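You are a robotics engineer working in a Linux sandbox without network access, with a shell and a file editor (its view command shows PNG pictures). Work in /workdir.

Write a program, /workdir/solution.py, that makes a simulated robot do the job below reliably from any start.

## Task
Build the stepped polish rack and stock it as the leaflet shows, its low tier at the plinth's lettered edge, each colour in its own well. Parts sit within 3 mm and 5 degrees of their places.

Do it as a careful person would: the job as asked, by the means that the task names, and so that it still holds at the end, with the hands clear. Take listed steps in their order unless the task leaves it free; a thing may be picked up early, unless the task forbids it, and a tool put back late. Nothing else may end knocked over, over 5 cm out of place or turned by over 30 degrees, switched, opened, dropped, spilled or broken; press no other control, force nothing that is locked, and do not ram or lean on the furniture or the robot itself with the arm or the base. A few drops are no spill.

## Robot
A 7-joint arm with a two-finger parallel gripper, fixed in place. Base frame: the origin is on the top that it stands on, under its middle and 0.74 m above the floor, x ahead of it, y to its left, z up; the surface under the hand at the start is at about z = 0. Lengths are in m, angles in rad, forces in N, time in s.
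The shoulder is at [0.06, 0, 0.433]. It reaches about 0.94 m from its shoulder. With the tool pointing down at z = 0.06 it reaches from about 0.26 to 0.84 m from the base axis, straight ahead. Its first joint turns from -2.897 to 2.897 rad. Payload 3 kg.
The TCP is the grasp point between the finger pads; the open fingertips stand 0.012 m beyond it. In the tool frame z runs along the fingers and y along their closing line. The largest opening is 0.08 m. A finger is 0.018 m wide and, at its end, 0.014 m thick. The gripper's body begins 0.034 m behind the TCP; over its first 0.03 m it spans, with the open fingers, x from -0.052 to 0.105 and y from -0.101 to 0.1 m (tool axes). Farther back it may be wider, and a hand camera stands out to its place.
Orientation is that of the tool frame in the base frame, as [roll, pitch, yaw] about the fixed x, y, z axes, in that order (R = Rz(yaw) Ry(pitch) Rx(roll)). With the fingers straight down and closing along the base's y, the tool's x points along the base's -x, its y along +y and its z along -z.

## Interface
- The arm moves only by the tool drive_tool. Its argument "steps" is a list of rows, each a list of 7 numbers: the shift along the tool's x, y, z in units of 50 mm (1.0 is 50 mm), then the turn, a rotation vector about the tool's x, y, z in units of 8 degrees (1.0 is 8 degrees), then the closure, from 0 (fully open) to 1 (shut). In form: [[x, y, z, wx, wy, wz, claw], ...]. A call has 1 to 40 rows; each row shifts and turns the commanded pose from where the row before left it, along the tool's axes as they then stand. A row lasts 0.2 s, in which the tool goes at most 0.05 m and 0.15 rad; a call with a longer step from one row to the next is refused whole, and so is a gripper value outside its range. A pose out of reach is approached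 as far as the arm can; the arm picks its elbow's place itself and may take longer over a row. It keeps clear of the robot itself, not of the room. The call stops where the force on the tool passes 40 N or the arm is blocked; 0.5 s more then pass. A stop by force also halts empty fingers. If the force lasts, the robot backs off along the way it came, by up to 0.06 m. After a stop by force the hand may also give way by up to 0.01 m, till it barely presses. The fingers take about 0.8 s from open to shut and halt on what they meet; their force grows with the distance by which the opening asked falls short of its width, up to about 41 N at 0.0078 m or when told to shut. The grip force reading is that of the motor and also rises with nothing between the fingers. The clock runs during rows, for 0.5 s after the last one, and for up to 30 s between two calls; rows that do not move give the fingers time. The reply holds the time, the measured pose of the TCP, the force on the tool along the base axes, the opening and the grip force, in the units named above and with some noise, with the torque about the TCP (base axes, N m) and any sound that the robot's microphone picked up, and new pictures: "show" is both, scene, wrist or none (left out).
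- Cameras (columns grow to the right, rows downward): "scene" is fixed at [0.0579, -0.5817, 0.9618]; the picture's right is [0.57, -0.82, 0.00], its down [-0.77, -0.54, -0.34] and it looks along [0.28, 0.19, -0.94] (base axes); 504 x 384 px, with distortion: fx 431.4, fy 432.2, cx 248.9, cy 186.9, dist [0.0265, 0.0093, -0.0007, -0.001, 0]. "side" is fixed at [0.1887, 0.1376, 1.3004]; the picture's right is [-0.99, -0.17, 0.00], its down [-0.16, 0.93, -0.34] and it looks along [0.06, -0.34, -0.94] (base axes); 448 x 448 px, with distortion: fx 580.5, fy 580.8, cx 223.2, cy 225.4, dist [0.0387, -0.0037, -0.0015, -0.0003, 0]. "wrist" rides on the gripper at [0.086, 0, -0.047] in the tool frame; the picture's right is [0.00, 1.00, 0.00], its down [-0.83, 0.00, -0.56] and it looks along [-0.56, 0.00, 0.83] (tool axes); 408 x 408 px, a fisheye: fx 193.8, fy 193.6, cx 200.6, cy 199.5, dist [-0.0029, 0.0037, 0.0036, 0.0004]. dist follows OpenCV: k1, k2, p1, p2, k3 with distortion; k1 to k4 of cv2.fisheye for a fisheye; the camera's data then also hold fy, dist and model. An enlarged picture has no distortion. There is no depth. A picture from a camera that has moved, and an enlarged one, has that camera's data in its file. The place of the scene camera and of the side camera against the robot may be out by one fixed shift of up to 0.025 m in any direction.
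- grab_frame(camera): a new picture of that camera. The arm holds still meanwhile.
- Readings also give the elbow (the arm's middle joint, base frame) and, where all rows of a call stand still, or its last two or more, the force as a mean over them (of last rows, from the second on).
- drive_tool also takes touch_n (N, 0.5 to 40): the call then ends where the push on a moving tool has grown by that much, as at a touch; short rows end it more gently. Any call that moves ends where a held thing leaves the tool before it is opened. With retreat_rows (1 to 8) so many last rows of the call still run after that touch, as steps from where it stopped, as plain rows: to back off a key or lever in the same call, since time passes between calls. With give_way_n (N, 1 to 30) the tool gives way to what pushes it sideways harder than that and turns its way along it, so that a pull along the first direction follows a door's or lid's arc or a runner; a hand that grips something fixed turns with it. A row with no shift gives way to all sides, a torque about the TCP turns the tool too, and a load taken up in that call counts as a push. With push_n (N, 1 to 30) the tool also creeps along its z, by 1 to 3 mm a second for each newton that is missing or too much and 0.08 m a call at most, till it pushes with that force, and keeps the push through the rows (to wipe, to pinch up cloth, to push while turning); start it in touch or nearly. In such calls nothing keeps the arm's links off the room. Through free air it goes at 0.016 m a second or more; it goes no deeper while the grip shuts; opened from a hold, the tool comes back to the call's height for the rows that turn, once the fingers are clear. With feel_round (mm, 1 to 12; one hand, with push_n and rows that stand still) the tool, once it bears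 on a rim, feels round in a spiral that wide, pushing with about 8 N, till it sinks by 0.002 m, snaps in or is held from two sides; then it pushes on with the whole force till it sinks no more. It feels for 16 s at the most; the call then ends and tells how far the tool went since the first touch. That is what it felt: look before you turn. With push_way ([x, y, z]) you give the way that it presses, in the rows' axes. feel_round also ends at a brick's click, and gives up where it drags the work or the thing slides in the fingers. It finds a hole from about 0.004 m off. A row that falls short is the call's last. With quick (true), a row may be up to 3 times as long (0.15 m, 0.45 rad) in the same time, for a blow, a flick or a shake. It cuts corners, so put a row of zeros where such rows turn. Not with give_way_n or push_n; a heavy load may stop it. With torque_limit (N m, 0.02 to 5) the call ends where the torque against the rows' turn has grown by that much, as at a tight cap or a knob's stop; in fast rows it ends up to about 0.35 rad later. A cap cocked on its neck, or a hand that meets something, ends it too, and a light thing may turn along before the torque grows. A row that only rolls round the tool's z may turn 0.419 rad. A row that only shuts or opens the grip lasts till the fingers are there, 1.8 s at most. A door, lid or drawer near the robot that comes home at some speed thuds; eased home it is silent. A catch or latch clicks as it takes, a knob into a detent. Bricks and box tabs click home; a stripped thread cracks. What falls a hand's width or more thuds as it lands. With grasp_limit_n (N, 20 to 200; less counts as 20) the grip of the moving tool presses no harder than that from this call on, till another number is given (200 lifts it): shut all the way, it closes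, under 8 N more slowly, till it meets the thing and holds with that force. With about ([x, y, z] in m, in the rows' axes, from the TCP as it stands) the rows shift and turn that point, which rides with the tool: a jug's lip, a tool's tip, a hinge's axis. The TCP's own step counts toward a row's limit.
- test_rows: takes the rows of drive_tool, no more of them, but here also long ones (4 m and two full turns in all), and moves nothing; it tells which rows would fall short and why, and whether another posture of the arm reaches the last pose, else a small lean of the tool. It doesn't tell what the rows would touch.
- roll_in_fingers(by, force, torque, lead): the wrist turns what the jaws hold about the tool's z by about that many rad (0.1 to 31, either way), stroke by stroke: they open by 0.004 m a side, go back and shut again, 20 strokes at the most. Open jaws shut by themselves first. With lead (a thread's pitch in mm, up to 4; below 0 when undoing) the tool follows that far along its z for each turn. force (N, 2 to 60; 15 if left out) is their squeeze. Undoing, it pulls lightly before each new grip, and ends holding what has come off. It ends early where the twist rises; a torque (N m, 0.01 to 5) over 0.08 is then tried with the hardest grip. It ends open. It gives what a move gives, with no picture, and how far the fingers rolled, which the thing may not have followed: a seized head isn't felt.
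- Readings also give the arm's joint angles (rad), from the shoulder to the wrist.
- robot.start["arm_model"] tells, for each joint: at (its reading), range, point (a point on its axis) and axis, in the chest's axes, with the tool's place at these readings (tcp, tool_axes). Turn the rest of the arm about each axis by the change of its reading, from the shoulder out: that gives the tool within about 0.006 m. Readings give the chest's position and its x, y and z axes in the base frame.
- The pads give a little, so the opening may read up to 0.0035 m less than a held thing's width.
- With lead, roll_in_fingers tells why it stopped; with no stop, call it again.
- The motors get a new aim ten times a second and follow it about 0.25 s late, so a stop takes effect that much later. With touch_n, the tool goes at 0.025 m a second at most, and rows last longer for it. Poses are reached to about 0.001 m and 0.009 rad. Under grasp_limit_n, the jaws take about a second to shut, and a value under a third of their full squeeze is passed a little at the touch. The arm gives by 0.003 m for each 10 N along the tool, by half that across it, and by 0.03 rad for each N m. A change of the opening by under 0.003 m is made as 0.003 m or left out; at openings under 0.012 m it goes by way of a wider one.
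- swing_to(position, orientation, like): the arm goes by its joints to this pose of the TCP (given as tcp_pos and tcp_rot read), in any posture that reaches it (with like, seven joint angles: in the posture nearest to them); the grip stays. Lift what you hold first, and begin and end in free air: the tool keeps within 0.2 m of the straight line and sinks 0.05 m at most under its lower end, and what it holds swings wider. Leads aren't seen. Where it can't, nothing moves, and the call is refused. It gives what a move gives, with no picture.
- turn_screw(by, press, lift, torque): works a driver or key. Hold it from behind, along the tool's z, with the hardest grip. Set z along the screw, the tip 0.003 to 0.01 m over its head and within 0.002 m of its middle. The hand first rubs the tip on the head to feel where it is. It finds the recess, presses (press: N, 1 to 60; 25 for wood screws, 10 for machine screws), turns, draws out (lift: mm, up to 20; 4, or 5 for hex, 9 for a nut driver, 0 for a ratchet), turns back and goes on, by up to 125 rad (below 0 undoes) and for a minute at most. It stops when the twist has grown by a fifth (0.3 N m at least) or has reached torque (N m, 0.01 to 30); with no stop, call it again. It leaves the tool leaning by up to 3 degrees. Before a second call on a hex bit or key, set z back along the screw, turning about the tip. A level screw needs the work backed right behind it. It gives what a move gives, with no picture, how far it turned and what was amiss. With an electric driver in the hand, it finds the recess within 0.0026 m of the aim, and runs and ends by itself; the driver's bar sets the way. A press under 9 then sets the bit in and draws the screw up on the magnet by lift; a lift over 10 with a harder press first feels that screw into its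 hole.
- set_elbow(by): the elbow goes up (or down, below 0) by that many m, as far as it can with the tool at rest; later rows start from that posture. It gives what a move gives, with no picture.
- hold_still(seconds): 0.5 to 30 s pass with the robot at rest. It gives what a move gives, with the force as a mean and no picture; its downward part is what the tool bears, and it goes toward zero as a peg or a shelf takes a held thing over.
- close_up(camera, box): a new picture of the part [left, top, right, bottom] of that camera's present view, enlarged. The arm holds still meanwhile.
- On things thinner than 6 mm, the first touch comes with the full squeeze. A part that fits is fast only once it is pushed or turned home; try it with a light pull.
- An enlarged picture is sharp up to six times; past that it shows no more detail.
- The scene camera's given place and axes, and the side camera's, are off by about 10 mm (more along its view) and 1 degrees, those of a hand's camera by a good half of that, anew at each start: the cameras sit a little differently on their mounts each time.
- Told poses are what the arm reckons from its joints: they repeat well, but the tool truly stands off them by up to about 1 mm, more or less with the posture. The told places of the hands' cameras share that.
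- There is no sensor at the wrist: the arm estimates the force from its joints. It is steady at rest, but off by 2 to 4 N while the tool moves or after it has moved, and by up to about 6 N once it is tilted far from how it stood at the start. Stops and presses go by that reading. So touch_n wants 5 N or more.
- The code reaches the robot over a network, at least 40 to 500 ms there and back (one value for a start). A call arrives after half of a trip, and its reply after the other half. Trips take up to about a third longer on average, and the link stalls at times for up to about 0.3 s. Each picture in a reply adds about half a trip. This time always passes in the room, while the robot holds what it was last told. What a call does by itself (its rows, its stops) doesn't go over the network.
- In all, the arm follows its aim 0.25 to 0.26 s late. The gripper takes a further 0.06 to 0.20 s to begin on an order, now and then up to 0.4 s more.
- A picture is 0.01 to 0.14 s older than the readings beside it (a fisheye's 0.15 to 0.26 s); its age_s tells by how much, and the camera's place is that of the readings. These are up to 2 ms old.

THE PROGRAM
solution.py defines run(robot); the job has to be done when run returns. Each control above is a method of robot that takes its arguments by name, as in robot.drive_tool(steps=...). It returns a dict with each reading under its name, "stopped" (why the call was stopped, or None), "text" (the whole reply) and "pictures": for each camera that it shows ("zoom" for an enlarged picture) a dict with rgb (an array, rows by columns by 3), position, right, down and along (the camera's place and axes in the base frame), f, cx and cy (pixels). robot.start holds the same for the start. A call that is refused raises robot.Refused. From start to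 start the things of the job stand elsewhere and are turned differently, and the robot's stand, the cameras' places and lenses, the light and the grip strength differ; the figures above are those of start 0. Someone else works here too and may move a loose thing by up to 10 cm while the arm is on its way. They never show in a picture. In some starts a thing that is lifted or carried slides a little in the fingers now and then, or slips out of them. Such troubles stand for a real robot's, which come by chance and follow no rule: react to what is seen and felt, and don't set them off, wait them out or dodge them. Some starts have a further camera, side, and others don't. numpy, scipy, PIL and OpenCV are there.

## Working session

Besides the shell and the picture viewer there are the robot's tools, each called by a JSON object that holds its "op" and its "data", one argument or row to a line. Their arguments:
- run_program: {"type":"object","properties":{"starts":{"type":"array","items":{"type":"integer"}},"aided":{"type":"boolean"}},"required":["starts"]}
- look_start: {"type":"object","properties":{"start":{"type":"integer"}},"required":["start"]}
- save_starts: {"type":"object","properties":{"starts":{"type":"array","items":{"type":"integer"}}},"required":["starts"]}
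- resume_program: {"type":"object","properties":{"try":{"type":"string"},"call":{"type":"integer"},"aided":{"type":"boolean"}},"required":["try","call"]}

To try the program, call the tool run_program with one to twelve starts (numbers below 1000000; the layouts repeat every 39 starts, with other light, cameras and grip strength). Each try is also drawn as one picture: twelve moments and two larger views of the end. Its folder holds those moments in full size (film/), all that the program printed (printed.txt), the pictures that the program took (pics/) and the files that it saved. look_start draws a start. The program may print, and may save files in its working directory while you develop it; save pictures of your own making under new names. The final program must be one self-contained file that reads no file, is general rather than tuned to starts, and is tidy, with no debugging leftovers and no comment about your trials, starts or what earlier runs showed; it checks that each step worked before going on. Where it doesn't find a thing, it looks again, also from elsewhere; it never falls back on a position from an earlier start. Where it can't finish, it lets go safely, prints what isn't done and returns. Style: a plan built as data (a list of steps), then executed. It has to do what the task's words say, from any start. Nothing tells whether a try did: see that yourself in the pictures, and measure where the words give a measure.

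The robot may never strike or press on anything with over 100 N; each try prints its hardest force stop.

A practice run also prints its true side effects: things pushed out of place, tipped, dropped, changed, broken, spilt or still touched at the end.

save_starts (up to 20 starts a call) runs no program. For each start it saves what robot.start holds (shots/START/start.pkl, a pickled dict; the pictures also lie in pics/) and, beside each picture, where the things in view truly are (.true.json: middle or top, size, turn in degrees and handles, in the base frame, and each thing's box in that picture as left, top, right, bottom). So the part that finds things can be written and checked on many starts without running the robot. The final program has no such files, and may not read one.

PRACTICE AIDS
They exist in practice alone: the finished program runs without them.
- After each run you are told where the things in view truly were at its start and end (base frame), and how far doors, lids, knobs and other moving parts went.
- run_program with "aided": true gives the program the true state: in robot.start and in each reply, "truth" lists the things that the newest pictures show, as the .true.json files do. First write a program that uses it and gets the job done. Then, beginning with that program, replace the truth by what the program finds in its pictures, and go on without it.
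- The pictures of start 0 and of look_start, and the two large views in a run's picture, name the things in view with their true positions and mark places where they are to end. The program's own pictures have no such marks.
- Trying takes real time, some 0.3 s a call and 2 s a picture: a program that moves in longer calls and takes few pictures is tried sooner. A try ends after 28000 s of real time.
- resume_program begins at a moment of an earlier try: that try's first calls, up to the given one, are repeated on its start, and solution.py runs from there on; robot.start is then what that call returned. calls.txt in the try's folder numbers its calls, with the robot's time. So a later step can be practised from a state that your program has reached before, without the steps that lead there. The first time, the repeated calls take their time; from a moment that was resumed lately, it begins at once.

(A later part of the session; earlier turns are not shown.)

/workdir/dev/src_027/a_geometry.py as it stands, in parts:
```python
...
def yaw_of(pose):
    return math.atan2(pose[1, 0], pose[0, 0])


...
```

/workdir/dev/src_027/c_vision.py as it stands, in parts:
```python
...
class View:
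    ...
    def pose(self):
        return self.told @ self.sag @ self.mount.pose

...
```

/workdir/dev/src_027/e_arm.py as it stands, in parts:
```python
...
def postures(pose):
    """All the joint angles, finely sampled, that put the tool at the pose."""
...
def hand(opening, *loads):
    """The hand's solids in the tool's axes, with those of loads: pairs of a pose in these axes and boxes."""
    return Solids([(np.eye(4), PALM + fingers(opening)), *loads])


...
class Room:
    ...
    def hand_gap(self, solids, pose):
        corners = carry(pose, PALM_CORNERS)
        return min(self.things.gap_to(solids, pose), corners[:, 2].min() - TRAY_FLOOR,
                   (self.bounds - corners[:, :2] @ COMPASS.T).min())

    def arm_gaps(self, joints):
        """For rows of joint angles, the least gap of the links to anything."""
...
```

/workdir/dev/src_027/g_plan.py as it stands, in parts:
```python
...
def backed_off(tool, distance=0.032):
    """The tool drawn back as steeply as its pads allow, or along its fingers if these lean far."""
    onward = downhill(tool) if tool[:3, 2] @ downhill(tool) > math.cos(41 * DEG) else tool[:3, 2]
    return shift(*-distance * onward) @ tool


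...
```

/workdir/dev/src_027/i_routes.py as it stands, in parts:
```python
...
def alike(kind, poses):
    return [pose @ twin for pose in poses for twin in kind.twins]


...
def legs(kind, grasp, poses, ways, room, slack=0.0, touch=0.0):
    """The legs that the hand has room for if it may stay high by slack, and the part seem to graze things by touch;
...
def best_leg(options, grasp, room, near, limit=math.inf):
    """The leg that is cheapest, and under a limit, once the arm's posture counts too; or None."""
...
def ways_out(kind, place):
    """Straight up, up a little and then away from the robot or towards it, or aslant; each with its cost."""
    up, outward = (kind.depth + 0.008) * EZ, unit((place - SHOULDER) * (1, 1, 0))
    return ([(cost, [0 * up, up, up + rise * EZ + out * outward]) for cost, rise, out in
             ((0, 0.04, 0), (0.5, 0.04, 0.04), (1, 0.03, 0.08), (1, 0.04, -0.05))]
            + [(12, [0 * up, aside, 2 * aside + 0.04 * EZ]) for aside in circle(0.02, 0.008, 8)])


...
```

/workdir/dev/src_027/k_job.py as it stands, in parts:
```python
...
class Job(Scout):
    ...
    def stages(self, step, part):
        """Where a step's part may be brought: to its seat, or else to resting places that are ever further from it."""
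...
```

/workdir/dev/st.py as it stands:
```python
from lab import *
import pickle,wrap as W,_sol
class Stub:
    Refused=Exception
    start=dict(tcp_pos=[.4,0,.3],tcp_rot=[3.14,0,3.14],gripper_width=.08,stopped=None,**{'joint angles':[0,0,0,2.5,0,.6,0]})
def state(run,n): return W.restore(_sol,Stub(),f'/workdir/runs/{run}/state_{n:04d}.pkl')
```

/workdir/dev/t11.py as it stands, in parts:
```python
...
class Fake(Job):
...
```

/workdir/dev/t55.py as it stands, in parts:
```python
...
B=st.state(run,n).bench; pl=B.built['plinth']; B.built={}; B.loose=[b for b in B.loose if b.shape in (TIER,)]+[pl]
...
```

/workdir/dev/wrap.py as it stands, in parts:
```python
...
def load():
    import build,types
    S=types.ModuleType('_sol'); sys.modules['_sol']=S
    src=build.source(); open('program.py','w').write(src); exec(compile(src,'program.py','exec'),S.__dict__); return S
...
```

```bash
cd /workdir/dev; cat > t60.py <<'EOF'
"""t60.py RUN:STATE... : prints a saved state"""
from lab import *
import st
for a in sys.argv[1:]:
    run,n=a.split(':'); j=st.state(run,int(n)); B=j.bench; print(a,'goal',j.arm.goal[:3,3]*1000)
    for b in B.loose+list(B.built.values())+B.fixtures: print('  ',b.shape.name,b.colour,np.round(b.pose[:3,3]*1000),'yaw %.0f'%(yaw_of(b.pose)/DEG))
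EOF
export OMP_NUM_THREADS=1; python3 t60.py 027_start69:50 027_start83:129 | grep -v "bottle\|rail"; python3 - <<'EOF'
import pickle
for c in pickle.load(open('/workdir/runs/027_start80/calls.pkl','rb'))[:4]: print(c)
EOF
cat t55.py; cat t57.py; ls ../runs/027_start80/pics | head
```

```text
027_start69:50 goal [312.32 135.97 148.4 ]
   tier  [  7. 364.   8.] yaw -44
   tier  [ 58. 417.   8.] yaw -44
   tier  [-44. 311.   8.] yaw -44
   side  [130. 492.   8.] yaw -134
   plinth  [271. 218.   0.] yaw 139
   side  [335. 162.   7.] yaw 139
   jaws  [ 95. 456.   8.] yaw -134
027_start83:129 goal [ 327.23 -316.24  142.4 ]
   tier  [203. -40.   9.] yaw -90
   leaflet  [ 501. -483.    7.] yaw -90
   plinth  [ 327. -316.   -0.] yaw -144
   side  [ 395. -265.    7.] yaw -144
   side  [ 259. -366.    7.] yaw -144
   tier  [ 297. -275.   41.] yaw -144
   tier  [ 327. -316.   76.] yaw -144
   jaws  [405. -39.   8.] yaw -180
   jaws  [454. -39.   9.] yaw -180
(1, 'swing_to', {'clock': 2.9, 'tcp_pos': [0.3901, -0.0, 0.3202], 'tcp_rot': [-3.142, -0.349, 3.141], 'force': [-0.1, -0.6, -0.6], 'joint angles': [-0.016, -0.288, 0.016, 2.648, 0.005, 1.131, -0.003], 'gripper_width': 0.0801, 'stopped': None})
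(2, 'hold_still', {'clock': 4.1, 'tcp_pos': [0.3901, -0.0003, 0.3201], 'tcp_rot': [3.14, -0.349, 3.141], 'force': [0.1, -0.7, -0.5], 'joint angles': [-0.017, -0.288, 0.016, 2.648, 0.005, 1.131, -0.005], 'gripper_width': 0.0801, 'stopped': None})
(4, 'swing_to', {'clock': 21.0, 'tcp_pos': [0.3901, -0.0003, 0.3201], 'tcp_rot': [3.14, -0.349, 3.141], 'force': [0.1, -0.8, -0.6], 'joint angles': [-0.016, -0.288, 0.016, 2.648, 0.005, 1.131, -0.005], 'gripper_width': 0.0801, 'stopped': None})
(5, 'hold_still', {'clock': 22.1, 'tcp_pos': [0.3901, -0.0003, 0.3201], 'tcp_rot': [3.14, -0.349, 3.141], 'force': [0.1, -0.8, -0.5], 'joint angles': [-0.016, -0.288, 0.016, 2.648, 0.005, 1.131, -0.005], 'gripper_width': 0.0801, 'stopped': None})
"""t55.py RUN SHAPE : the discovery of the first survey, again"""
from show import *
import st
run=sys.argv[1]; sh=SH[sys.argv[2]]
F=[f for f in fits(run) if f['who']=='calibrate'][-1]; V=restore(run,F)
n=sorted(int(f[-8:-4]) for f in glob.glob(f'/workdir/runs/{run}/state_*'))[1]
B=st.state(run,n).bench; pl=B.built['plinth']; B.built={}; B.loose=[b for b in B.loose if b.shape in (TIER,)]+[pl]
print([(v.n,np.round(v.pose[:3,3]*1000)) for v in V])
C=Chart(wide(V),pl.place,.62,B.white)
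for pose,score in C.sweep(sh,np.eye(4),'',6):
    b=B.settle(sh,'',pose,V); print('%.2f'%score,pose[:3,3]*1000,'%.0f'%(yaw_of(pose)/DEG),b.place*1000,'%.2f %.0f'%(b.support,b.evidence))
mont([cv2.resize(v.rgb[:,:,::-1],None,fx=2,fy=2) for v in wide(V)],'/workdir/view/a.png',3,.67)
"""t57.py RUN... : leaflet candidates after each survey view"""
from show import *
for run in sys.argv[1:]:
    Fs=[f for f in fits(run) if f['who']=='calibrate']
    seen=set()
    for F in Fs:
        V=restore(run,F); k=len(wide(V))
        if k in seen or (k>3 and F is not Fs[-1]): continue
        seen.add(k)
        B=Bench(); B.loose=bodies(F['after']); B.calibrate(V,V[0].mount,(1,))
        C=Chart(wide(V),np.mean([v.tool[:3,3] for v in wide(V)],0),.62,B.white,.27); out=[]
        for pose,score in C.sweep(LEAFLET,LEAFLET.rests[0],'',2):
            b=B.settle(LEAFLET,'',pose,V); out.append('%.2f %s %4.0f° %.2f/%.0f'%(score,np.round(b.pose[:2,3]*1000),yaw_of(b.pose)/DEG,b.support,b.evidence))
        print(run,k,' | '.join(out),flush=True)
000_scene.json
000_scene.png
000_wrist.json
000_wrist.png
003_wrist.json
003_wrist.png
007_wrist.json
007_wrist.png
011_wrist.json
011_wrist.png
```

```bash
cd /workdir/dev; export OMP_NUM_THREADS=1; cat > t61.py <<'EOF'
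"""t61.py RUN:STATE : why the usual grasps can't be planned"""
from t11 import *
import st
run,n=sys.argv[1].split(':'); J=st.state(run,int(n)); B=J.bench; j=Fake(B,True)
step=[s for s in PLAN if s.name not in B.built][0]; kind=step.kind
for part in [b for b in B.loose if (b.shape,b.colour)==step.sort]:
    room=B.room(part); print(part.place*1000)
    for g in kind.grasps:
        tool=part.pose@g.pose; bare=hand(g.opening)
        a,b=room.hand_gap(bare,tool),room.hand_gap(bare,backed_off(tool))
        tk=legs(kind,g,[part.pose],ways_out(kind,part.place),room)
        bl=best_leg(tk,g,room,j.arm.joints) if tk else None
        P=postures(tool); ag=room.arm_gaps(P[::5]).max() if len(P) else -1
        stg=j.stages(step,part)
        pu=[legs(kind,g,alike(kind,s.poses),s.ways,room,s.slack) for s in stg[:2]]
        if min(a,b)>-.003: print('w%d'%(g.width*1000),g.pose[:3,2],g.pose[:3,3]*1000,'R' if g.rough else '','gaps %.1f %.1f'%(a*1000,b*1000),'legs',len(tk),'armgap %.1f'%(ag*1000),'take',bl and round(bl.cost,1),'puts',[len(p) for p in pu],bl and [bool(best_leg(p,g,room,bl.joints)) for p in pu])
EOF
python3 t61.py 027_start83:129; python3 t60.py 024_start44:$(ls ../runs/024_start44 | grep state | sed -n 5p | cut -c7-10) | grep -v "bottle\|rail"; grep -A3 "STEP top tier" ../runs/024_start44/log.txt | cut -c1-200; python3 t57.py 027_start80 027_start69
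```

```text
[202.85 -39.74  16.5 ]
w67 [ 0. -0. -1.] [-0.   4.  18.5]  gaps 5.8 5.8 legs 1 armgap -21.2 take None puts [1, 4] None
w67 [ 0.   -0.14 -0.99] [-0.    5.67 19.38]  gaps 14.0 14.0 legs 1 armgap -0.8 take None puts [1, 4] None
w67 [ 0.   -0.26 -0.97] [-0.    7.11 19.97] R gaps 21.9 21.9 legs 1 armgap 15.1 take None puts [1, 3] None
w67 [ 0.   -0.34 -0.94] [-0.    8.1  20.28] R gaps 26.0 27.8 legs 1 armgap 26.6 take None puts [1, 3] None
w67 [ 0.   -0.42 -0.91] [-0.    9.07 20.5 ] R gaps 17.2 34.2 legs 1 armgap 39.0 take None puts [1, 3] None
w67 [ 0.   -0.5  -0.87] [-0.   10.   20.64] R gaps 8.3 40.3 legs 1 armgap 51.4 take 2.6 puts [1, 1] [True, False]
024_start44:0168 goal [ 277.72 -395.19  148.1 ]
   tier  [277. -41.   9.] yaw -90
   tier  [351. -41.   9.] yaw -90
   tier  [204. -41.   8.] yaw -90
   leaflet  [ 502. -484.    7.] yaw -90
   plinth  [ 326. -317.   -1.] yaw -144
   side  [ 395. -267.    7.] yaw -144
   side  [ 258. -367.    6.] yaw -144
   jaws  [405. -40.   9.] yaw -180
   jaws  [455. -40.   9.] yaw -180
STEP top tier #248 t=343
  take #248 t=343 tier  [203.52 -40.59  15.92] w 67 tool z [ 0.   -0.34 -0.94] at [-0.    8.1  20.28] cost 5.0 3.0 [ 0.81  0.48 -0.49  2.98  1.35  0.34  2.07]
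   fit refitted #254: tier [-0.2  0.5 -0.4  1.5  0.1  0.2] 0.99 
   confirm [-0.22  0.52 -0.39] 0.99 
--
STEP top tier #260 t=358
   #266 swing_to REFUSED it found no way there; nothing moved from [-0.494, -0.438, -0.342, 2.691, -1.002, 0.08, 0.318] to [-1.616, -0.376, 0.975, 2.913, -2.506, -0.537, 1.552]
   #267 off goal by 1.2 mm 0.004 rad [-0.06  0.18 -1.23] [-1.05 -0.41  0.31  2.81 -1.72 -0.23  0.9 ]
STEP top tier #277 t=386
   #278 off goal by 1.0 mm 0.006 rad [-0.82 -0.57 -0.27] [-0.72 -0.09 -0.12  2.84 -0.02  0.39  0.58]
   fit fit_rack #285: plinth [-0.1  0.   0.3 -0.   0.3 -1.2] 0.52 0.72 0.84 0.89 0.96 
   rack share 0.86 of 3221
--
STEP top tier #285 t=394
  take #285 t=394 tier  [215.01 -42.33  15.81] w 67 tool z [ 0.   -0.14 -0.99] at [-0.    5.67 19.38] cost 3.9 0.4 [-0.65  0.43  0.03  2.88 -2.1   0.11 -1.66]
   #287 off goal by 1.1 mm 0.003 rad [ 1.04  0.23 -0.28] [-0.85 -0.25 -0.1   2.82 -0.05  0.57 -0.21]
   fit refitted #293: tier [ 0.2  0.7  0.1  0.9  2.2 -2.4] 0.99 
--
STEP top tier #299 t=413
   #304 swing_to REFUSED it found no way there; nothing moved from [-0.204, -0.086, 0.031, 2.923, 0.295, 0.632, 0.257] to [1.368, -0.257, -1.171, 2.897, 2.524, -0.417, -2.008]
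   #305 swing_to REFUSED it found no way there; nothing moved from [0.545, -0.171, -0.536, 2.911, 1.41, 0.119, -0.88] to [1.368, -0.257, -1.171, 2.897, 2.524, -0.417, -2.008]
   #306 swing_to REFUSED it found no way there; nothing moved from [0.916, -0.218, -0.806, 2.925, 1.892, -0.14, -1.36] to [1.368, -0.257, -1.171, 2.897, 2.524, -0.417, -2.008]
STEP top tier #312 t=438
   #313 off goal by 1.1 mm 0.008 rad [-1.04 -0.18 -0.08] [-0.64 -0.09 -0.2   2.84 -0.03  0.39  0.58]
   fit fit_rack #320: plinth [ 0.1  0.2  0.3  0.1  0.4 -0.7] 0.50 0.67 0.86 0.88 0.97 
   rack share 0.85 of 3227
--
STEP top tier #320 t=446
  take #320 t=446 tier  [214.86 -41.94  15.91] w 67 tool z [ 0.   -0.14 -0.99] at [-0.    5.67 19.38] cost 3.8 0.4 [-0.65  0.43  0.02  2.88 -2.1   0.11 -1.65]
   fit refitted #328: tier [ 0.5  0.4 -0.3  0.7  1.8 -1.7] 0.98 
   confirm [ 0.48  0.37 -0.32] 0.98 
027_start80 1 0.51 [ 666. -445.]  142° 0.77/137 | 0.50 [115.  48.]  -90° 0.51/167
027_start69 1 0.70 [494. 223.]  -45° 0.98/163 | 0.61 [455. 271.]  -45° 0.66/145
027_start69 2 0.81 [489. 223.]  -45° 0.99/330 | 0.70 [450. 269.]  -45° 0.63/311
027_start69 3 0.83 [487. 225.]  -45° 0.98/441 | 0.71 [447. 271.]  -45° 0.63/437
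027_start69 5 0.84 [487. 225.]  -45° 0.99/619 | 0.71 [442. 271.]  -45° 0.59/595
```

```bash
cd /workdir; ls; ls dev src; wc -l src/*; cat src/a_* src/b_*
```

```text
dev
pics
runs
shots
solution.py
src
start0
view
dev:
__pycache__
build.py
cal.pkl
calls.py
devsol.py
dims.py
dims2.py
dropsol.py
ed.py
lab.py
lg.sh
mont.py
res.py
show.py
slid.py
src_022
src_023
src_024
src_027
st.py
t1.py
t10.py
t11.py
t12.py
t13.py
t14.py
t15.py
t16.py
t17.py
t18.py
t19.py
t2.py
t20.py
t21.py
t22.py
t23.py
t24.py
t25.py
t26.py
t27.py
t27b.py
t28.py
t29.py
t3.py
t30.py
t31.py
t32.py
t33.py
t34.py
t35.py
t36.py
t37.py
t38.py
t39.py
t4.py
t40.py
t41.py
t42.py
t43.py
t44.py
t45.py
t46.py
t47.py
t48.py
t49.py
t5.py
t50.py
t51.py
t52.py
t53.py
t54.py
t55.py
t56.py
t57.py
t58.py
t59.py
t6.py
t60.py
t61.py
t7.py
t8.py
t9.py
util.py
wrap.py
x0.py

src:
a_geometry.py
b_shapes.py
c_vision.py
d_finding.py
e_arm.py
f_control.py
g_plan.py
h_bench.py
i_routes.py
j_scout.py
k_job.py
   116 src/a_geometry.py
   253 src/b_shapes.py
   287 src/c_vision.py
   137 src/d_finding.py
   207 src/e_arm.py
   107 src/f_control.py
   198 src/g_plan.py
   258 src/h_bench.py
   220 src/i_routes.py
   227 src/j_scout.py
   331 src/k_job.py
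  2341 total
import copy
import itertools
import math
from dataclasses import dataclass, field, replace

import cv2
import numpy as np
from scipy import ndimage
from scipy.spatial.transform import Rotation

MM = 0.001
DEG = math.pi / 180
EX, EY, EZ = np.eye(3)


# ---------------------------------------------------------------- rigid poses

def shift(x=0.0, y=0.0, z=0.0):
    pose = np.eye(4)
    pose[:3, 3] = x, y, z
    return pose


def turn(rotvec):
    pose = np.eye(4)
    pose[:3, :3] = cv2.Rodrigues(np.asarray(rotvec, float))[0]
    return pose


def level(x, y, z, yaw):
    return shift(x, y, z) @ turn(EZ * yaw)


def inverse(pose):
    out = np.eye(4)
    out[:3, :3] = pose[:3, :3].T
    out[:3, 3] = -pose[:3, :3].T @ pose[:3, 3]
    return out


def carry(pose, points):
    return np.asarray(points, float) @ pose[:3, :3].T + pose[:3, 3]


def nudge(six):
    """The small motion made of a shift and a rotation vector."""
    return shift(*six[:3]) @ turn(six[3:])


def offset(pose, other):
    """Shift and rotation vector that lead from pose to other, in the axes of pose."""
    step = inverse(pose) @ other
    return np.r_[step[:3, 3], Rotation.from_matrix(step[:3, :3]).as_rotvec()]


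def gap(pose, other):
    six = offset(pose, other)
    return np.linalg.norm(six[:3]), np.linalg.norm(six[3:])


def yaw_of(pose):
    return math.atan2(pose[1, 0], pose[0, 0])


def unit(vectors):
    return vectors / (np.linalg.norm(vectors, axis=-1, keepdims=True) + 1e-12)


def dot(a, b):
    return np.sum(a * b, axis=-1)


def heading(angle):
    return np.array([math.cos(angle), math.sin(angle), 0.0])


def wrap(angle):
    return (angle + math.pi) % (2 * math.pi) - math.pi


def box(x, y, z):
    """A box given by its three ranges, as its low and its high corner."""
    return np.sort(np.array([x, y, z], float).T, axis=0)


class Solids:
    """Boxes, each with its own pose."""

    def __init__(self, groups):
        frames = [pose @ shift(*b.mean(0)) for pose, boxes in groups for b in boxes]
        self.frames = np.array(frames).reshape(-1, 4, 4)
        self.halves = np.array([(b[1] - b[0]) / 2 for _, boxes in groups for b in boxes]).reshape(-1, 3)

    def underside(self, pose):
        frames = pose @ self.frames
        return (frames[:, 2, 3] - dot(np.abs(frames[:, 2, :3]), self.halves)).min()

    def gap_to_balls(self, balls):
        """For each row of balls, the least gap to any box."""
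        local = np.einsum("mij,nkmi->nkmj", self.frames[:, :3, :3], balls[:, :, None, :3] - self.frames[:, :3, 3])
        beyond = np.abs(local) - self.halves
        gaps = np.linalg.norm(np.maximum(beyond, 0), axis=3) + np.minimum(beyond.max(3), 0)
        return (gaps - balls[:, :, None, 3]).min((1, 2), initial=1.0)

    def gap_to(self, others, pose, ample=0.05):
        """The least gap, by separating axes and at most ample, to other boxes carried by pose."""
        theirs = pose @ others.frames
        apart = theirs[None, :, :3, 3] - self.frames[:, None, :3, 3]
        beyond = np.abs(np.einsum("mij,mni->mnj", self.frames[:, :3, :3], apart)) - self.halves[:, None]
        mine, other = np.nonzero(beyond.max(2) - np.linalg.norm(others.halves, axis=1) < ample)
        a, b = self.frames[mine, :3, :3].transpose(0, 2, 1), theirs[other, :3, :3].transpose(0, 2, 1)
        axes = unit(np.concatenate([a, b, np.cross(a[:, :, None], b[:, None]).reshape(-1, 9, 3)], 1))
        extent = (np.abs(axes @ a.transpose(0, 2, 1)) @ self.halves[mine, :, None]
                  + np.abs(axes @ b.transpose(0, 2, 1)) @ others.halves[other, :, None])[..., 0]
        gaps = np.where(dot(axes, axes) > 0.5, np.abs(dot(axes, apart[mine, other, None])) - extent, -1.0)
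        return gaps.max(1).min(initial=ample)


# ---------------------------------------------------------------- the parts

class Shape:
    """A thing in its own axes: boxes that enclose it, boxes that block the view, the edges it is known by, the ways
    it usually rests, those it may lie flat after a fall, those it may lean on other things, its holder, and the
    form of it that is fitted from close by. After a fall it is sought by its clue, about which it has these settings."""

    def __init__(self, name, solids, screens=None):
        self.name = name
        self.solids = solids
        self.screens = solids if screens is None else screens
        self.body = Solids([(np.eye(4), solids)])
        self.samples = np.zeros((0, 17))
        self.patches = []
        self.rests, self.falls, self.leans, self.holder, self.close = [np.eye(4)], [], [], None, self
        self.clue, self.settings = self, [np.eye(4)]
        self.corners = np.array([corner for solid in solids for corner in itertools.product(*solid.T)])
        self.middle = (self.corners.min(0) + self.corners.max(0)) / 2

    def underside(self, pose):
        return carry(pose, self.corners)[:, 2].min()

    def lowered(self, pose, floor=0.0):
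        """The pose moved up or down till the shape just touches a floor."""
        return shift(z=floor - self.underside(pose)) @ pose

    def include(self, other, place):
        """Takes in the edges of another shape that stands at a place."""
        self.samples = np.vstack([self.samples, other.samples + np.r_[place, np.zeros(14)]])

    def patch(self, points, tone, weight):
        """Points that show this tone, or with a weight below zero, that lie beside the thing and don't."""
        self.patches += [(np.array(point, float), tone, weight / len(points)) for point in points]

    def _add(self, points, tangents, outward=0.0, bright=0.0, radius=0.0, weight=1.0, flank=0.0, tinted=0.0, arc=0.0):
        rows = np.zeros((len(points), 17))
        rows[:, 0:3], rows[:, 3:6], rows[:, 6:9], rows[:, 9:12] = points, tangents, outward, bright
        rows[:, 12:16], rows[:, 16] = (radius, weight, flank, tinted), arc
        self.samples = np.vstack([self.samples, rows])

    def line(self, start, end, spacing=2.5 * MM, **kind):
        start, end = np.array(start, float), np.array(end, float)
        count = max(2, round(np.linalg.norm(end - start) / spacing))
        shares = (np.arange(count)[:, None] + 0.5) / count
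        self._add(start + shares * (end - start), unit(end - start), **kind)

    def rectangle(self, x, y, z, brighter=0.0, spacing=2.5 * MM, weight=1.0):
        """A level rectangle that is brighter inside (1), outside (-1) or either (0)."""
        for side, sign in ((0, 1), (1, -1)):
            self.line((x[0], y[side], z), (x[1], y[side], z), spacing, bright=EY * sign * brighter, weight=weight)
            self.line((x[side], y[0], z), (x[side], y[1], z), spacing, bright=EX * sign * brighter, weight=weight)

    def ring(self, centre, radius, count, brighter=0.0, outer=False, **kind):
        """A level circle; of an outer one, only the half towards the eye shows."""
        spokes = circle(1, 0, count)
        self._add(np.array(centre) + radius * spokes, np.cross(EZ, spokes), outer * spokes, -brighter * spokes, **kind)

    def knob(self, centre, direction, radius, count, limit, **kind):
        """The outline of something round that points in a direction; it counts unless the sight runs more than limit that way."""
        self._add([centre] * count, 0.0, direction, radius=radius, flank=limit, arc=np.linspace(-0.7, 0.7, count), **kind)

    def tube(self, start, end, radius, spacing=2.5 * MM, **kind):
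        """The two outlines of a cylinder."""
        for flank in (1.0, -1.0):
            self.line(start, end, spacing, radius=radius, flank=flank, **kind)

    def bevel(self, start, end, face, other, radius, **kind):
        """An eased edge between two faces with these normals."""
        corner = np.array(face, float) + other
        self.line(start - radius * corner, end - radius * corner, outward=unit(corner), radius=radius, **kind)

    def edges(self, eye):
        """Points, tangents, brighter sides, weights and tint flags of the edges as seen from eye."""
        rows = self.samples
        centres, tangents, outward = rows[:, 0:3], rows[:, 3:6], rows[:, 6:9]
        radius, weight, flank, arc = rows[:, 12:13], rows[:, 13], rows[:, 14:15], rows[:, 16:17]
        sight, knob = unit(centres - eye), ~tangents.any(1, keepdims=True)
        crown = unit(np.cross(sight, outward))
        tangents = np.where(knob, crown * np.cos(arc) + np.cross(sight, crown) * np.sin(arc), tangents)
        sideways = unit(np.cross(tangents, sight))
        facing = dot(sideways, outward)[:, None]
        crease = (flank == 0) & (radius > 0) & (np.abs(facing) < math.sqrt(0.5))
        normal = np.where(crease, outward, sideways * np.where(knob | (flank == 0), np.sign(facing), flank))
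        away = dot(sight, outward)[:, None]
        weight = weight * np.where(crease, 0.15, np.where(knob, (away > -0.2) & (away < flank), (radius > 0) | (away <= 0)))[:, 0]
        return centres + radius * normal, tangents, rows[:, 9:12], weight, rows[:, 15] > 0


# The kit's measures. Each part has its origin in the middle of its foot, x along the rack and y towards its back.
PLINTH_X, PLINTH_Y, PLINTH_TOP = 106 * MM, 86 * MM, 19 * MM
SIDE_X, SLOT_X, SLOT_Y, SLOT_DEPTH = 85 * MM, 5.5 * MM, 75.5 * MM, 12 * MM
SIDE_HALF, STEP_RUN, STEP_TOPS = 5 * MM, 50 * MM, (34 * MM, 69 * MM, 104 * MM)
PIN_RADIUS, PIN_HEIGHT = 3 * MM, 12 * MM
TIER_X, TIER_Y, TIER_TOP = 100 * MM, 23.5 * MM, 15 * MM
LEG_X, LEG_Y, LEG_DEPTH = 70 * MM, -16 * MM, 11.5 * MM
WELL_X, WELL_Y, WELL_RADIUS, WELL_DEPTH = 47 * MM, 4 * MM, 14.6 * MM, 11 * MM
BAR_HEIGHT, BAR_RADIUS, BEND = 34.5 * MM, 2.4 * MM, 5 * MM
BOTTLE_RADIUS, CAP_RADIUS, CAP_FOOT, CAP_TOP = 14 * MM, 7.5 * MM, 37 * MM, 68.3 * MM
TRAY_FLOOR = 8 * MM
LEAFLET_HALF, LEAFLET_LENGTH, LEAFLET_SLOPE = 0.21, 0.31, 60 * DEG
ROLLS = [turn(EX * roll * DEG) for roll in range(0, 360, 15)]


def slab(x, y, z):
    return box((-x, x), (-y, y), z)


def circle(radius, z, count):
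    return np.array([radius * heading(2 * math.pi * k / count) + z * EZ for k in range(count)])


def brass_clue(along, beyond):
    """Bits of brass at these places along x, with none beside them or at the places beyond."""
    shape = Shape("clue", [slab(max(along), MM, (-MM, MM))])
    shape.patch([x * EX for x in along], "glint", 1.0)
    shape.patch([(x, y, 0) for x in along for y in (-0.011, 0.011)], "glint", -0.6)
    shape.patch([x * EX for x in beyond], "glint", -0.3)
    shape.leans = [turn(EY * slope * DEG) for slope in range(0, 78, 6)]
    return shape


def plinth_shape():
    shape = Shape("plinth", [slab(PLINTH_X, PLINTH_Y, (0, PLINTH_TOP))])
    shape.rectangle((-PLINTH_X, PLINTH_X), (-PLINTH_Y, PLINTH_Y), PLINTH_TOP, weight=0.5)
    for x in (-SIDE_X, SIDE_X):
        shape.rectangle((x - SLOT_X, x + SLOT_X), (-SLOT_Y, SLOT_Y), PLINTH_TOP, brighter=-1)
    return shape


def pin_foot(step):
    return np.array([0, (step - 1) * STEP_RUN, STEP_TOPS[step]])


def side_shape():
    back, eased = 1.5 * STEP_RUN, 0.7 * MM
    boards = [box((-SIDE_HALF, SIDE_HALF), ((k - 1.5) * STEP_RUN, back), (0, top)) for k, top in enumerate(STEP_TOPS)]
    pins = [slab(PIN_RADIUS, PIN_RADIUS, (0, PIN_HEIGHT)) + pin_foot(k) for k in range(3)]
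    shape = Shape("side", boards + pins, boards)
    corners = [(-back, 0.012, -EY)]
    for k, top in enumerate(STEP_TOPS):
        corners += [((k - 1.5) * STEP_RUN, top, EZ), ((k - 0.5) * STEP_RUN, top, -EY if k < 2 else EY)]
        shape.tube(pin_foot(k) + EZ * MM, pin_foot(k) + EZ * 10 * MM, PIN_RADIUS, spacing=1.5 * MM, tinted=1)
        nose = np.array([0, (k - 1.5) * STEP_RUN, top])
        shape.bevel(nose - 4 * MM * EX, nose + 4 * MM * EX, EZ, -EY, eased, spacing=1.5 * MM)
    corners.append((back, 0.004, EY))
    for (y0, z0, face), (y1, z1, _) in zip(corners, corners[1:]):
        for sign in (1, -1):
            start, end = np.array([[sign * SIDE_HALF, y0, z0], [sign * SIDE_HALF, y1, z1]])
            trim = 2 * MM * unit(end - start)
            shape.bevel(start + trim, end - trim, sign * EX, face, eased)
    for sign in (1, -1):
        start, end = np.array([[sign * SIDE_HALF, y, 0] for y in (0.002 - back, back - 0.002)])
        shape.bevel(start, end, sign * EX, -EZ, eased, spacing=4 * MM, weight=0.6)
    crest = np.array([0, back, STEP_TOPS[2]])
    shape.bevel(crest - 4 * MM * EX, crest + 4 * MM * EX, EZ, EY, eased, spacing=1.5 * MM)
    shape.patch([pin_foot(k) + y * EY for k in range(3) for y in (-0.017, 0.017)], "wood", 0.4)
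    shape.patch([(0, y, 0.01) for y in (-0.068, -0.05, 0.05, 0.068)], "wood", 0.3)
    shape.patch([(x, y, 0.01) for x in (-0.014, 0.014) for y in (-0.085, -0.06, 0.085)], "wood", -0.4)
    shape.falls = [shape.lowered(turn(EY * angle * DEG)) for angle in (90, -90)]
    rise = pin_foot(2) - pin_foot(1)
    pin_row = level(*pin_foot(1) + PIN_HEIGHT / 2 * EZ, math.pi / 2) @ turn(-EY * math.atan2(rise[2], rise[1]))
    shape.clue = brass_clue(np.array([-1, 0, 1]) * np.linalg.norm(rise), (-0.045, -0.018, 0.018, 0.045))
    shape.settings = [turn(EZ * end) @ roll @ inverse(pin_row) for end in (0, math.pi) for roll in ROLLS]
    shape.holder = Shape("jaws", [slab(0.01, 0.05, (0, 0.015))])
    return shape


def tier_shape():
    shape = Shape("tier", [slab(TIER_X, TIER_Y, (0, TIER_TOP))])
    shape.rectangle((-TIER_X, TIER_X), (-TIER_Y, TIER_Y), TIER_TOP, brighter=1)
    for sign in (1, -1):
        shape.ring((sign * SIDE_X, 0, TIER_TOP), 3.5 * MM, 16, brighter=-1)
        shape.ring((sign * LEG_X, LEG_Y, TIER_TOP), 2.9 * MM, 16, brighter=-1)
    for x in (-WELL_X, 0, WELL_X):
        shape.ring((x, WELL_Y, TIER_TOP), WELL_RADIUS, 32, brighter=-1)
    shape.rectangle((-TIER_X, TIER_X), (-TIER_Y, TIER_Y), 0, spacing=4 * MM, weight=0.3)
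    for x in (-SIDE_X, SIDE_X):
        shape.ring((x, 0, 0), 3.5 * MM, 16, brighter=-1, weight=0.3)
    shape.falls = [shape.lowered(turn(EX * angle * DEG)) for angle in (180, 90, -90)]
    shape.leans = [turn(EY * slope * DEG) @ roll for slope in range(0, 55, 9) for roll in ROLLS[::2]]
    shape.settings = [np.eye(4), turn(EZ * math.pi)] + [shift(z=TIER_TOP) @ turn(axis * math.pi) for axis in (EX, EY)]
    return shape


def rail_shape(tubes=1.0):
    """Seen along its plane a rail is told by its ends alone, so from close by its tubes weigh little."""
    bar = slab(LEG_X + BAR_RADIUS, BAR_RADIUS, (BAR_HEIGHT - BAR_RADIUS, BAR_HEIGHT + BAR_RADIUS))
    legs = [slab(BAR_RADIUS, BAR_RADIUS, (0, BAR_HEIGHT)) + x * EX for x in (-LEG_X, LEG_X)]
    core = 0.9 * BAR_RADIUS
    cores = [slab(LEG_X - BEND, core, (BAR_HEIGHT - core, BAR_HEIGHT + core))]
    cores += [slab(core, core, (3 * MM, BAR_HEIGHT - BEND)) + x * EX for x in (-LEG_X, LEG_X)]
    shape = Shape("rail", [bar] + legs, cores)
    shape.tube((7 * MM - LEG_X, 0, BAR_HEIGHT), (LEG_X - 7 * MM, 0, BAR_HEIGHT), BAR_RADIUS, tinted=1, weight=tubes)
    for x in (-LEG_X, LEG_X):
        shape.tube((x, 0, 12 * MM), (x, 0, 28 * MM), BAR_RADIUS, spacing=1.5 * MM, tinted=1, weight=tubes)
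        shape.tube((x, 0, 2 * MM), (x, 0, 12 * MM), BAR_RADIUS, spacing=1.5 * MM, tinted=1, weight=0.7 * tubes)
        shape.knob((x, 0, MM), -EZ, BAR_RADIUS, 8, 1.1, tinted=1)
        for angle in np.arange(5, 90, 20) * DEG:
            spoke = np.array([np.sign(x) * math.cos(angle), 0, math.sin(angle)])
            shape.knob((x - np.sign(x) * BEND, 0, BAR_HEIGHT - BEND) + BEND * spoke, spoke, BAR_RADIUS, 5, 0.2, tinted=1, weight=1.5)
    along = np.linspace(4 * MM - LEG_X, LEG_X - 4 * MM, 12)
    shape.patch([(x, 0, BAR_HEIGHT) for x in along], "brass", 1.0)
    shape.patch([(x, y, BAR_HEIGHT) for x in along[1::2] for y in (-0.009, 0.009)], "brass", -1.0)
    for reach, weight in ((-2 * MM, 0.2), (7 * MM, -0.2)):
        shape.patch([(sign * (LEG_X + reach), 0, BAR_HEIGHT) for sign in (1, -1)], "brass", weight)
    shape.clue = brass_clue(np.linspace(2 * MM - LEG_X, LEG_X - 2 * MM, 16), (-LEG_X - 0.008, LEG_X + 0.008))
    shape.settings = [roll @ shift(z=-BAR_HEIGHT) for roll in ROLLS]
    shape.holder = Shape("bushings", [slab(0.0075, 0.0075, (0, 0.012)) + x * EX for x in (-LEG_X, LEG_X)])
    for x in (-LEG_X, LEG_X):
        shape.holder.ring((x, 0, 0.0124), 2.9 * MM, 16, brighter=-1)
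        shape.holder.ring((x, 0, 0.0124), 7.7 * MM, 24, weight=0.3)
    return shape


def bottle_shape():
    def boxes(x, y, shoulder):
        return [slab(x * BOTTLE_RADIUS, y * BOTTLE_RADIUS, (0, shoulder)), slab(x * CAP_RADIUS, y * CAP_RADIUS, (CAP_FOOT, CAP_TOP))]

    cores = [core for x, y in ((0.72, 0.72), (0.94, 0.4), (0.4, 0.94)) for core in boxes(x, y, 0.032)]
    shape = Shape("bottle", boxes(0.95, 0.95, CAP_FOOT), cores)
    shape.tube((0, 0, 4 * MM), (0, 0, 30 * MM), BOTTLE_RADIUS + 0.1 * MM, spacing=1.5 * MM)
    shape.tube((0, 0, CAP_FOOT + 2 * MM), (0, 0, CAP_TOP - 2 * MM), CAP_RADIUS, spacing=1.5 * MM)
    shape.ring((0, 0, CAP_TOP), 6 * MM, 24)
    shape.ring((0, 0, CAP_FOOT), CAP_RADIUS, 32, outer=True)
    shape.ring((0, 0, 34.7 * MM), 12.5 * MM, 32, outer=True, weight=0.5)
    shape.ring((0, 0, 1.6 * MM), BOTTLE_RADIUS, 40, outer=True)
    shape.patch(np.vstack([circle(0.010, 0.01, 6), circle(0.010, 0.03, 6)]), "polish", 1.0)
    shape.patch(np.vstack([circle(0.022, 0.01, 8), circle(0.022, 0.03, 8)]), "polish", -1.0)
    shape.patch(np.vstack([circle(0.005, 0.05, 4), circle(0.005, 0.058, 4)]), "white", 0.25)
    shape.corners = np.vstack([circle(BOTTLE_RADIUS, 0, 24), circle(BOTTLE_RADIUS, 0.031, 24), circle(CAP_RADIUS, CAP_TOP, 24)])
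    shape.rests.append(shape.lowered(turn(EX * 90 * DEG)))
    shape.leans = [turn(EX * roll * DEG) for roll in range(0, 181, 18)]
    return shape


def leaflet_shape():
    half, length = LEAFLET_HALF, LEAFLET_LENGTH
    shape = Shape("leaflet", [box((-half, half), (0, length), (-0.01, 0))])
    shape.line((-half, 0, 0), (half, 0, 0), 4 * MM, bright=EY)
    for sign in (1, -1):
        shape.line((sign * half, 0, 0), (sign * half, 0.6 * length, 0), 6 * MM, bright=-sign * EX)
    across = np.linspace(0.008 - half, half - 0.008, 8)
    shape.patch([(x, y, 0) for x in across for y in (0.008, 0.12)], "white", 0.4)
    shape.patch([(x, -0.016, 0) for x in across] + [(x, 0.01, 0) for x in across[[0, -1]] * 1.12], "white", -0.4)
    shape.corners = shape.corners * (1, 1, 0)
    shape.rests = [turn(EX * LEAFLET_SLOPE)]
    return shape


PLINTH, SIDE, TIER, RAIL, BOTTLE = plinth_shape(), side_shape(), tier_shape(), rail_shape(), bottle_shape()
LEAFLET, RAIL.close = leaflet_shape(), rail_shape(0.1)
```

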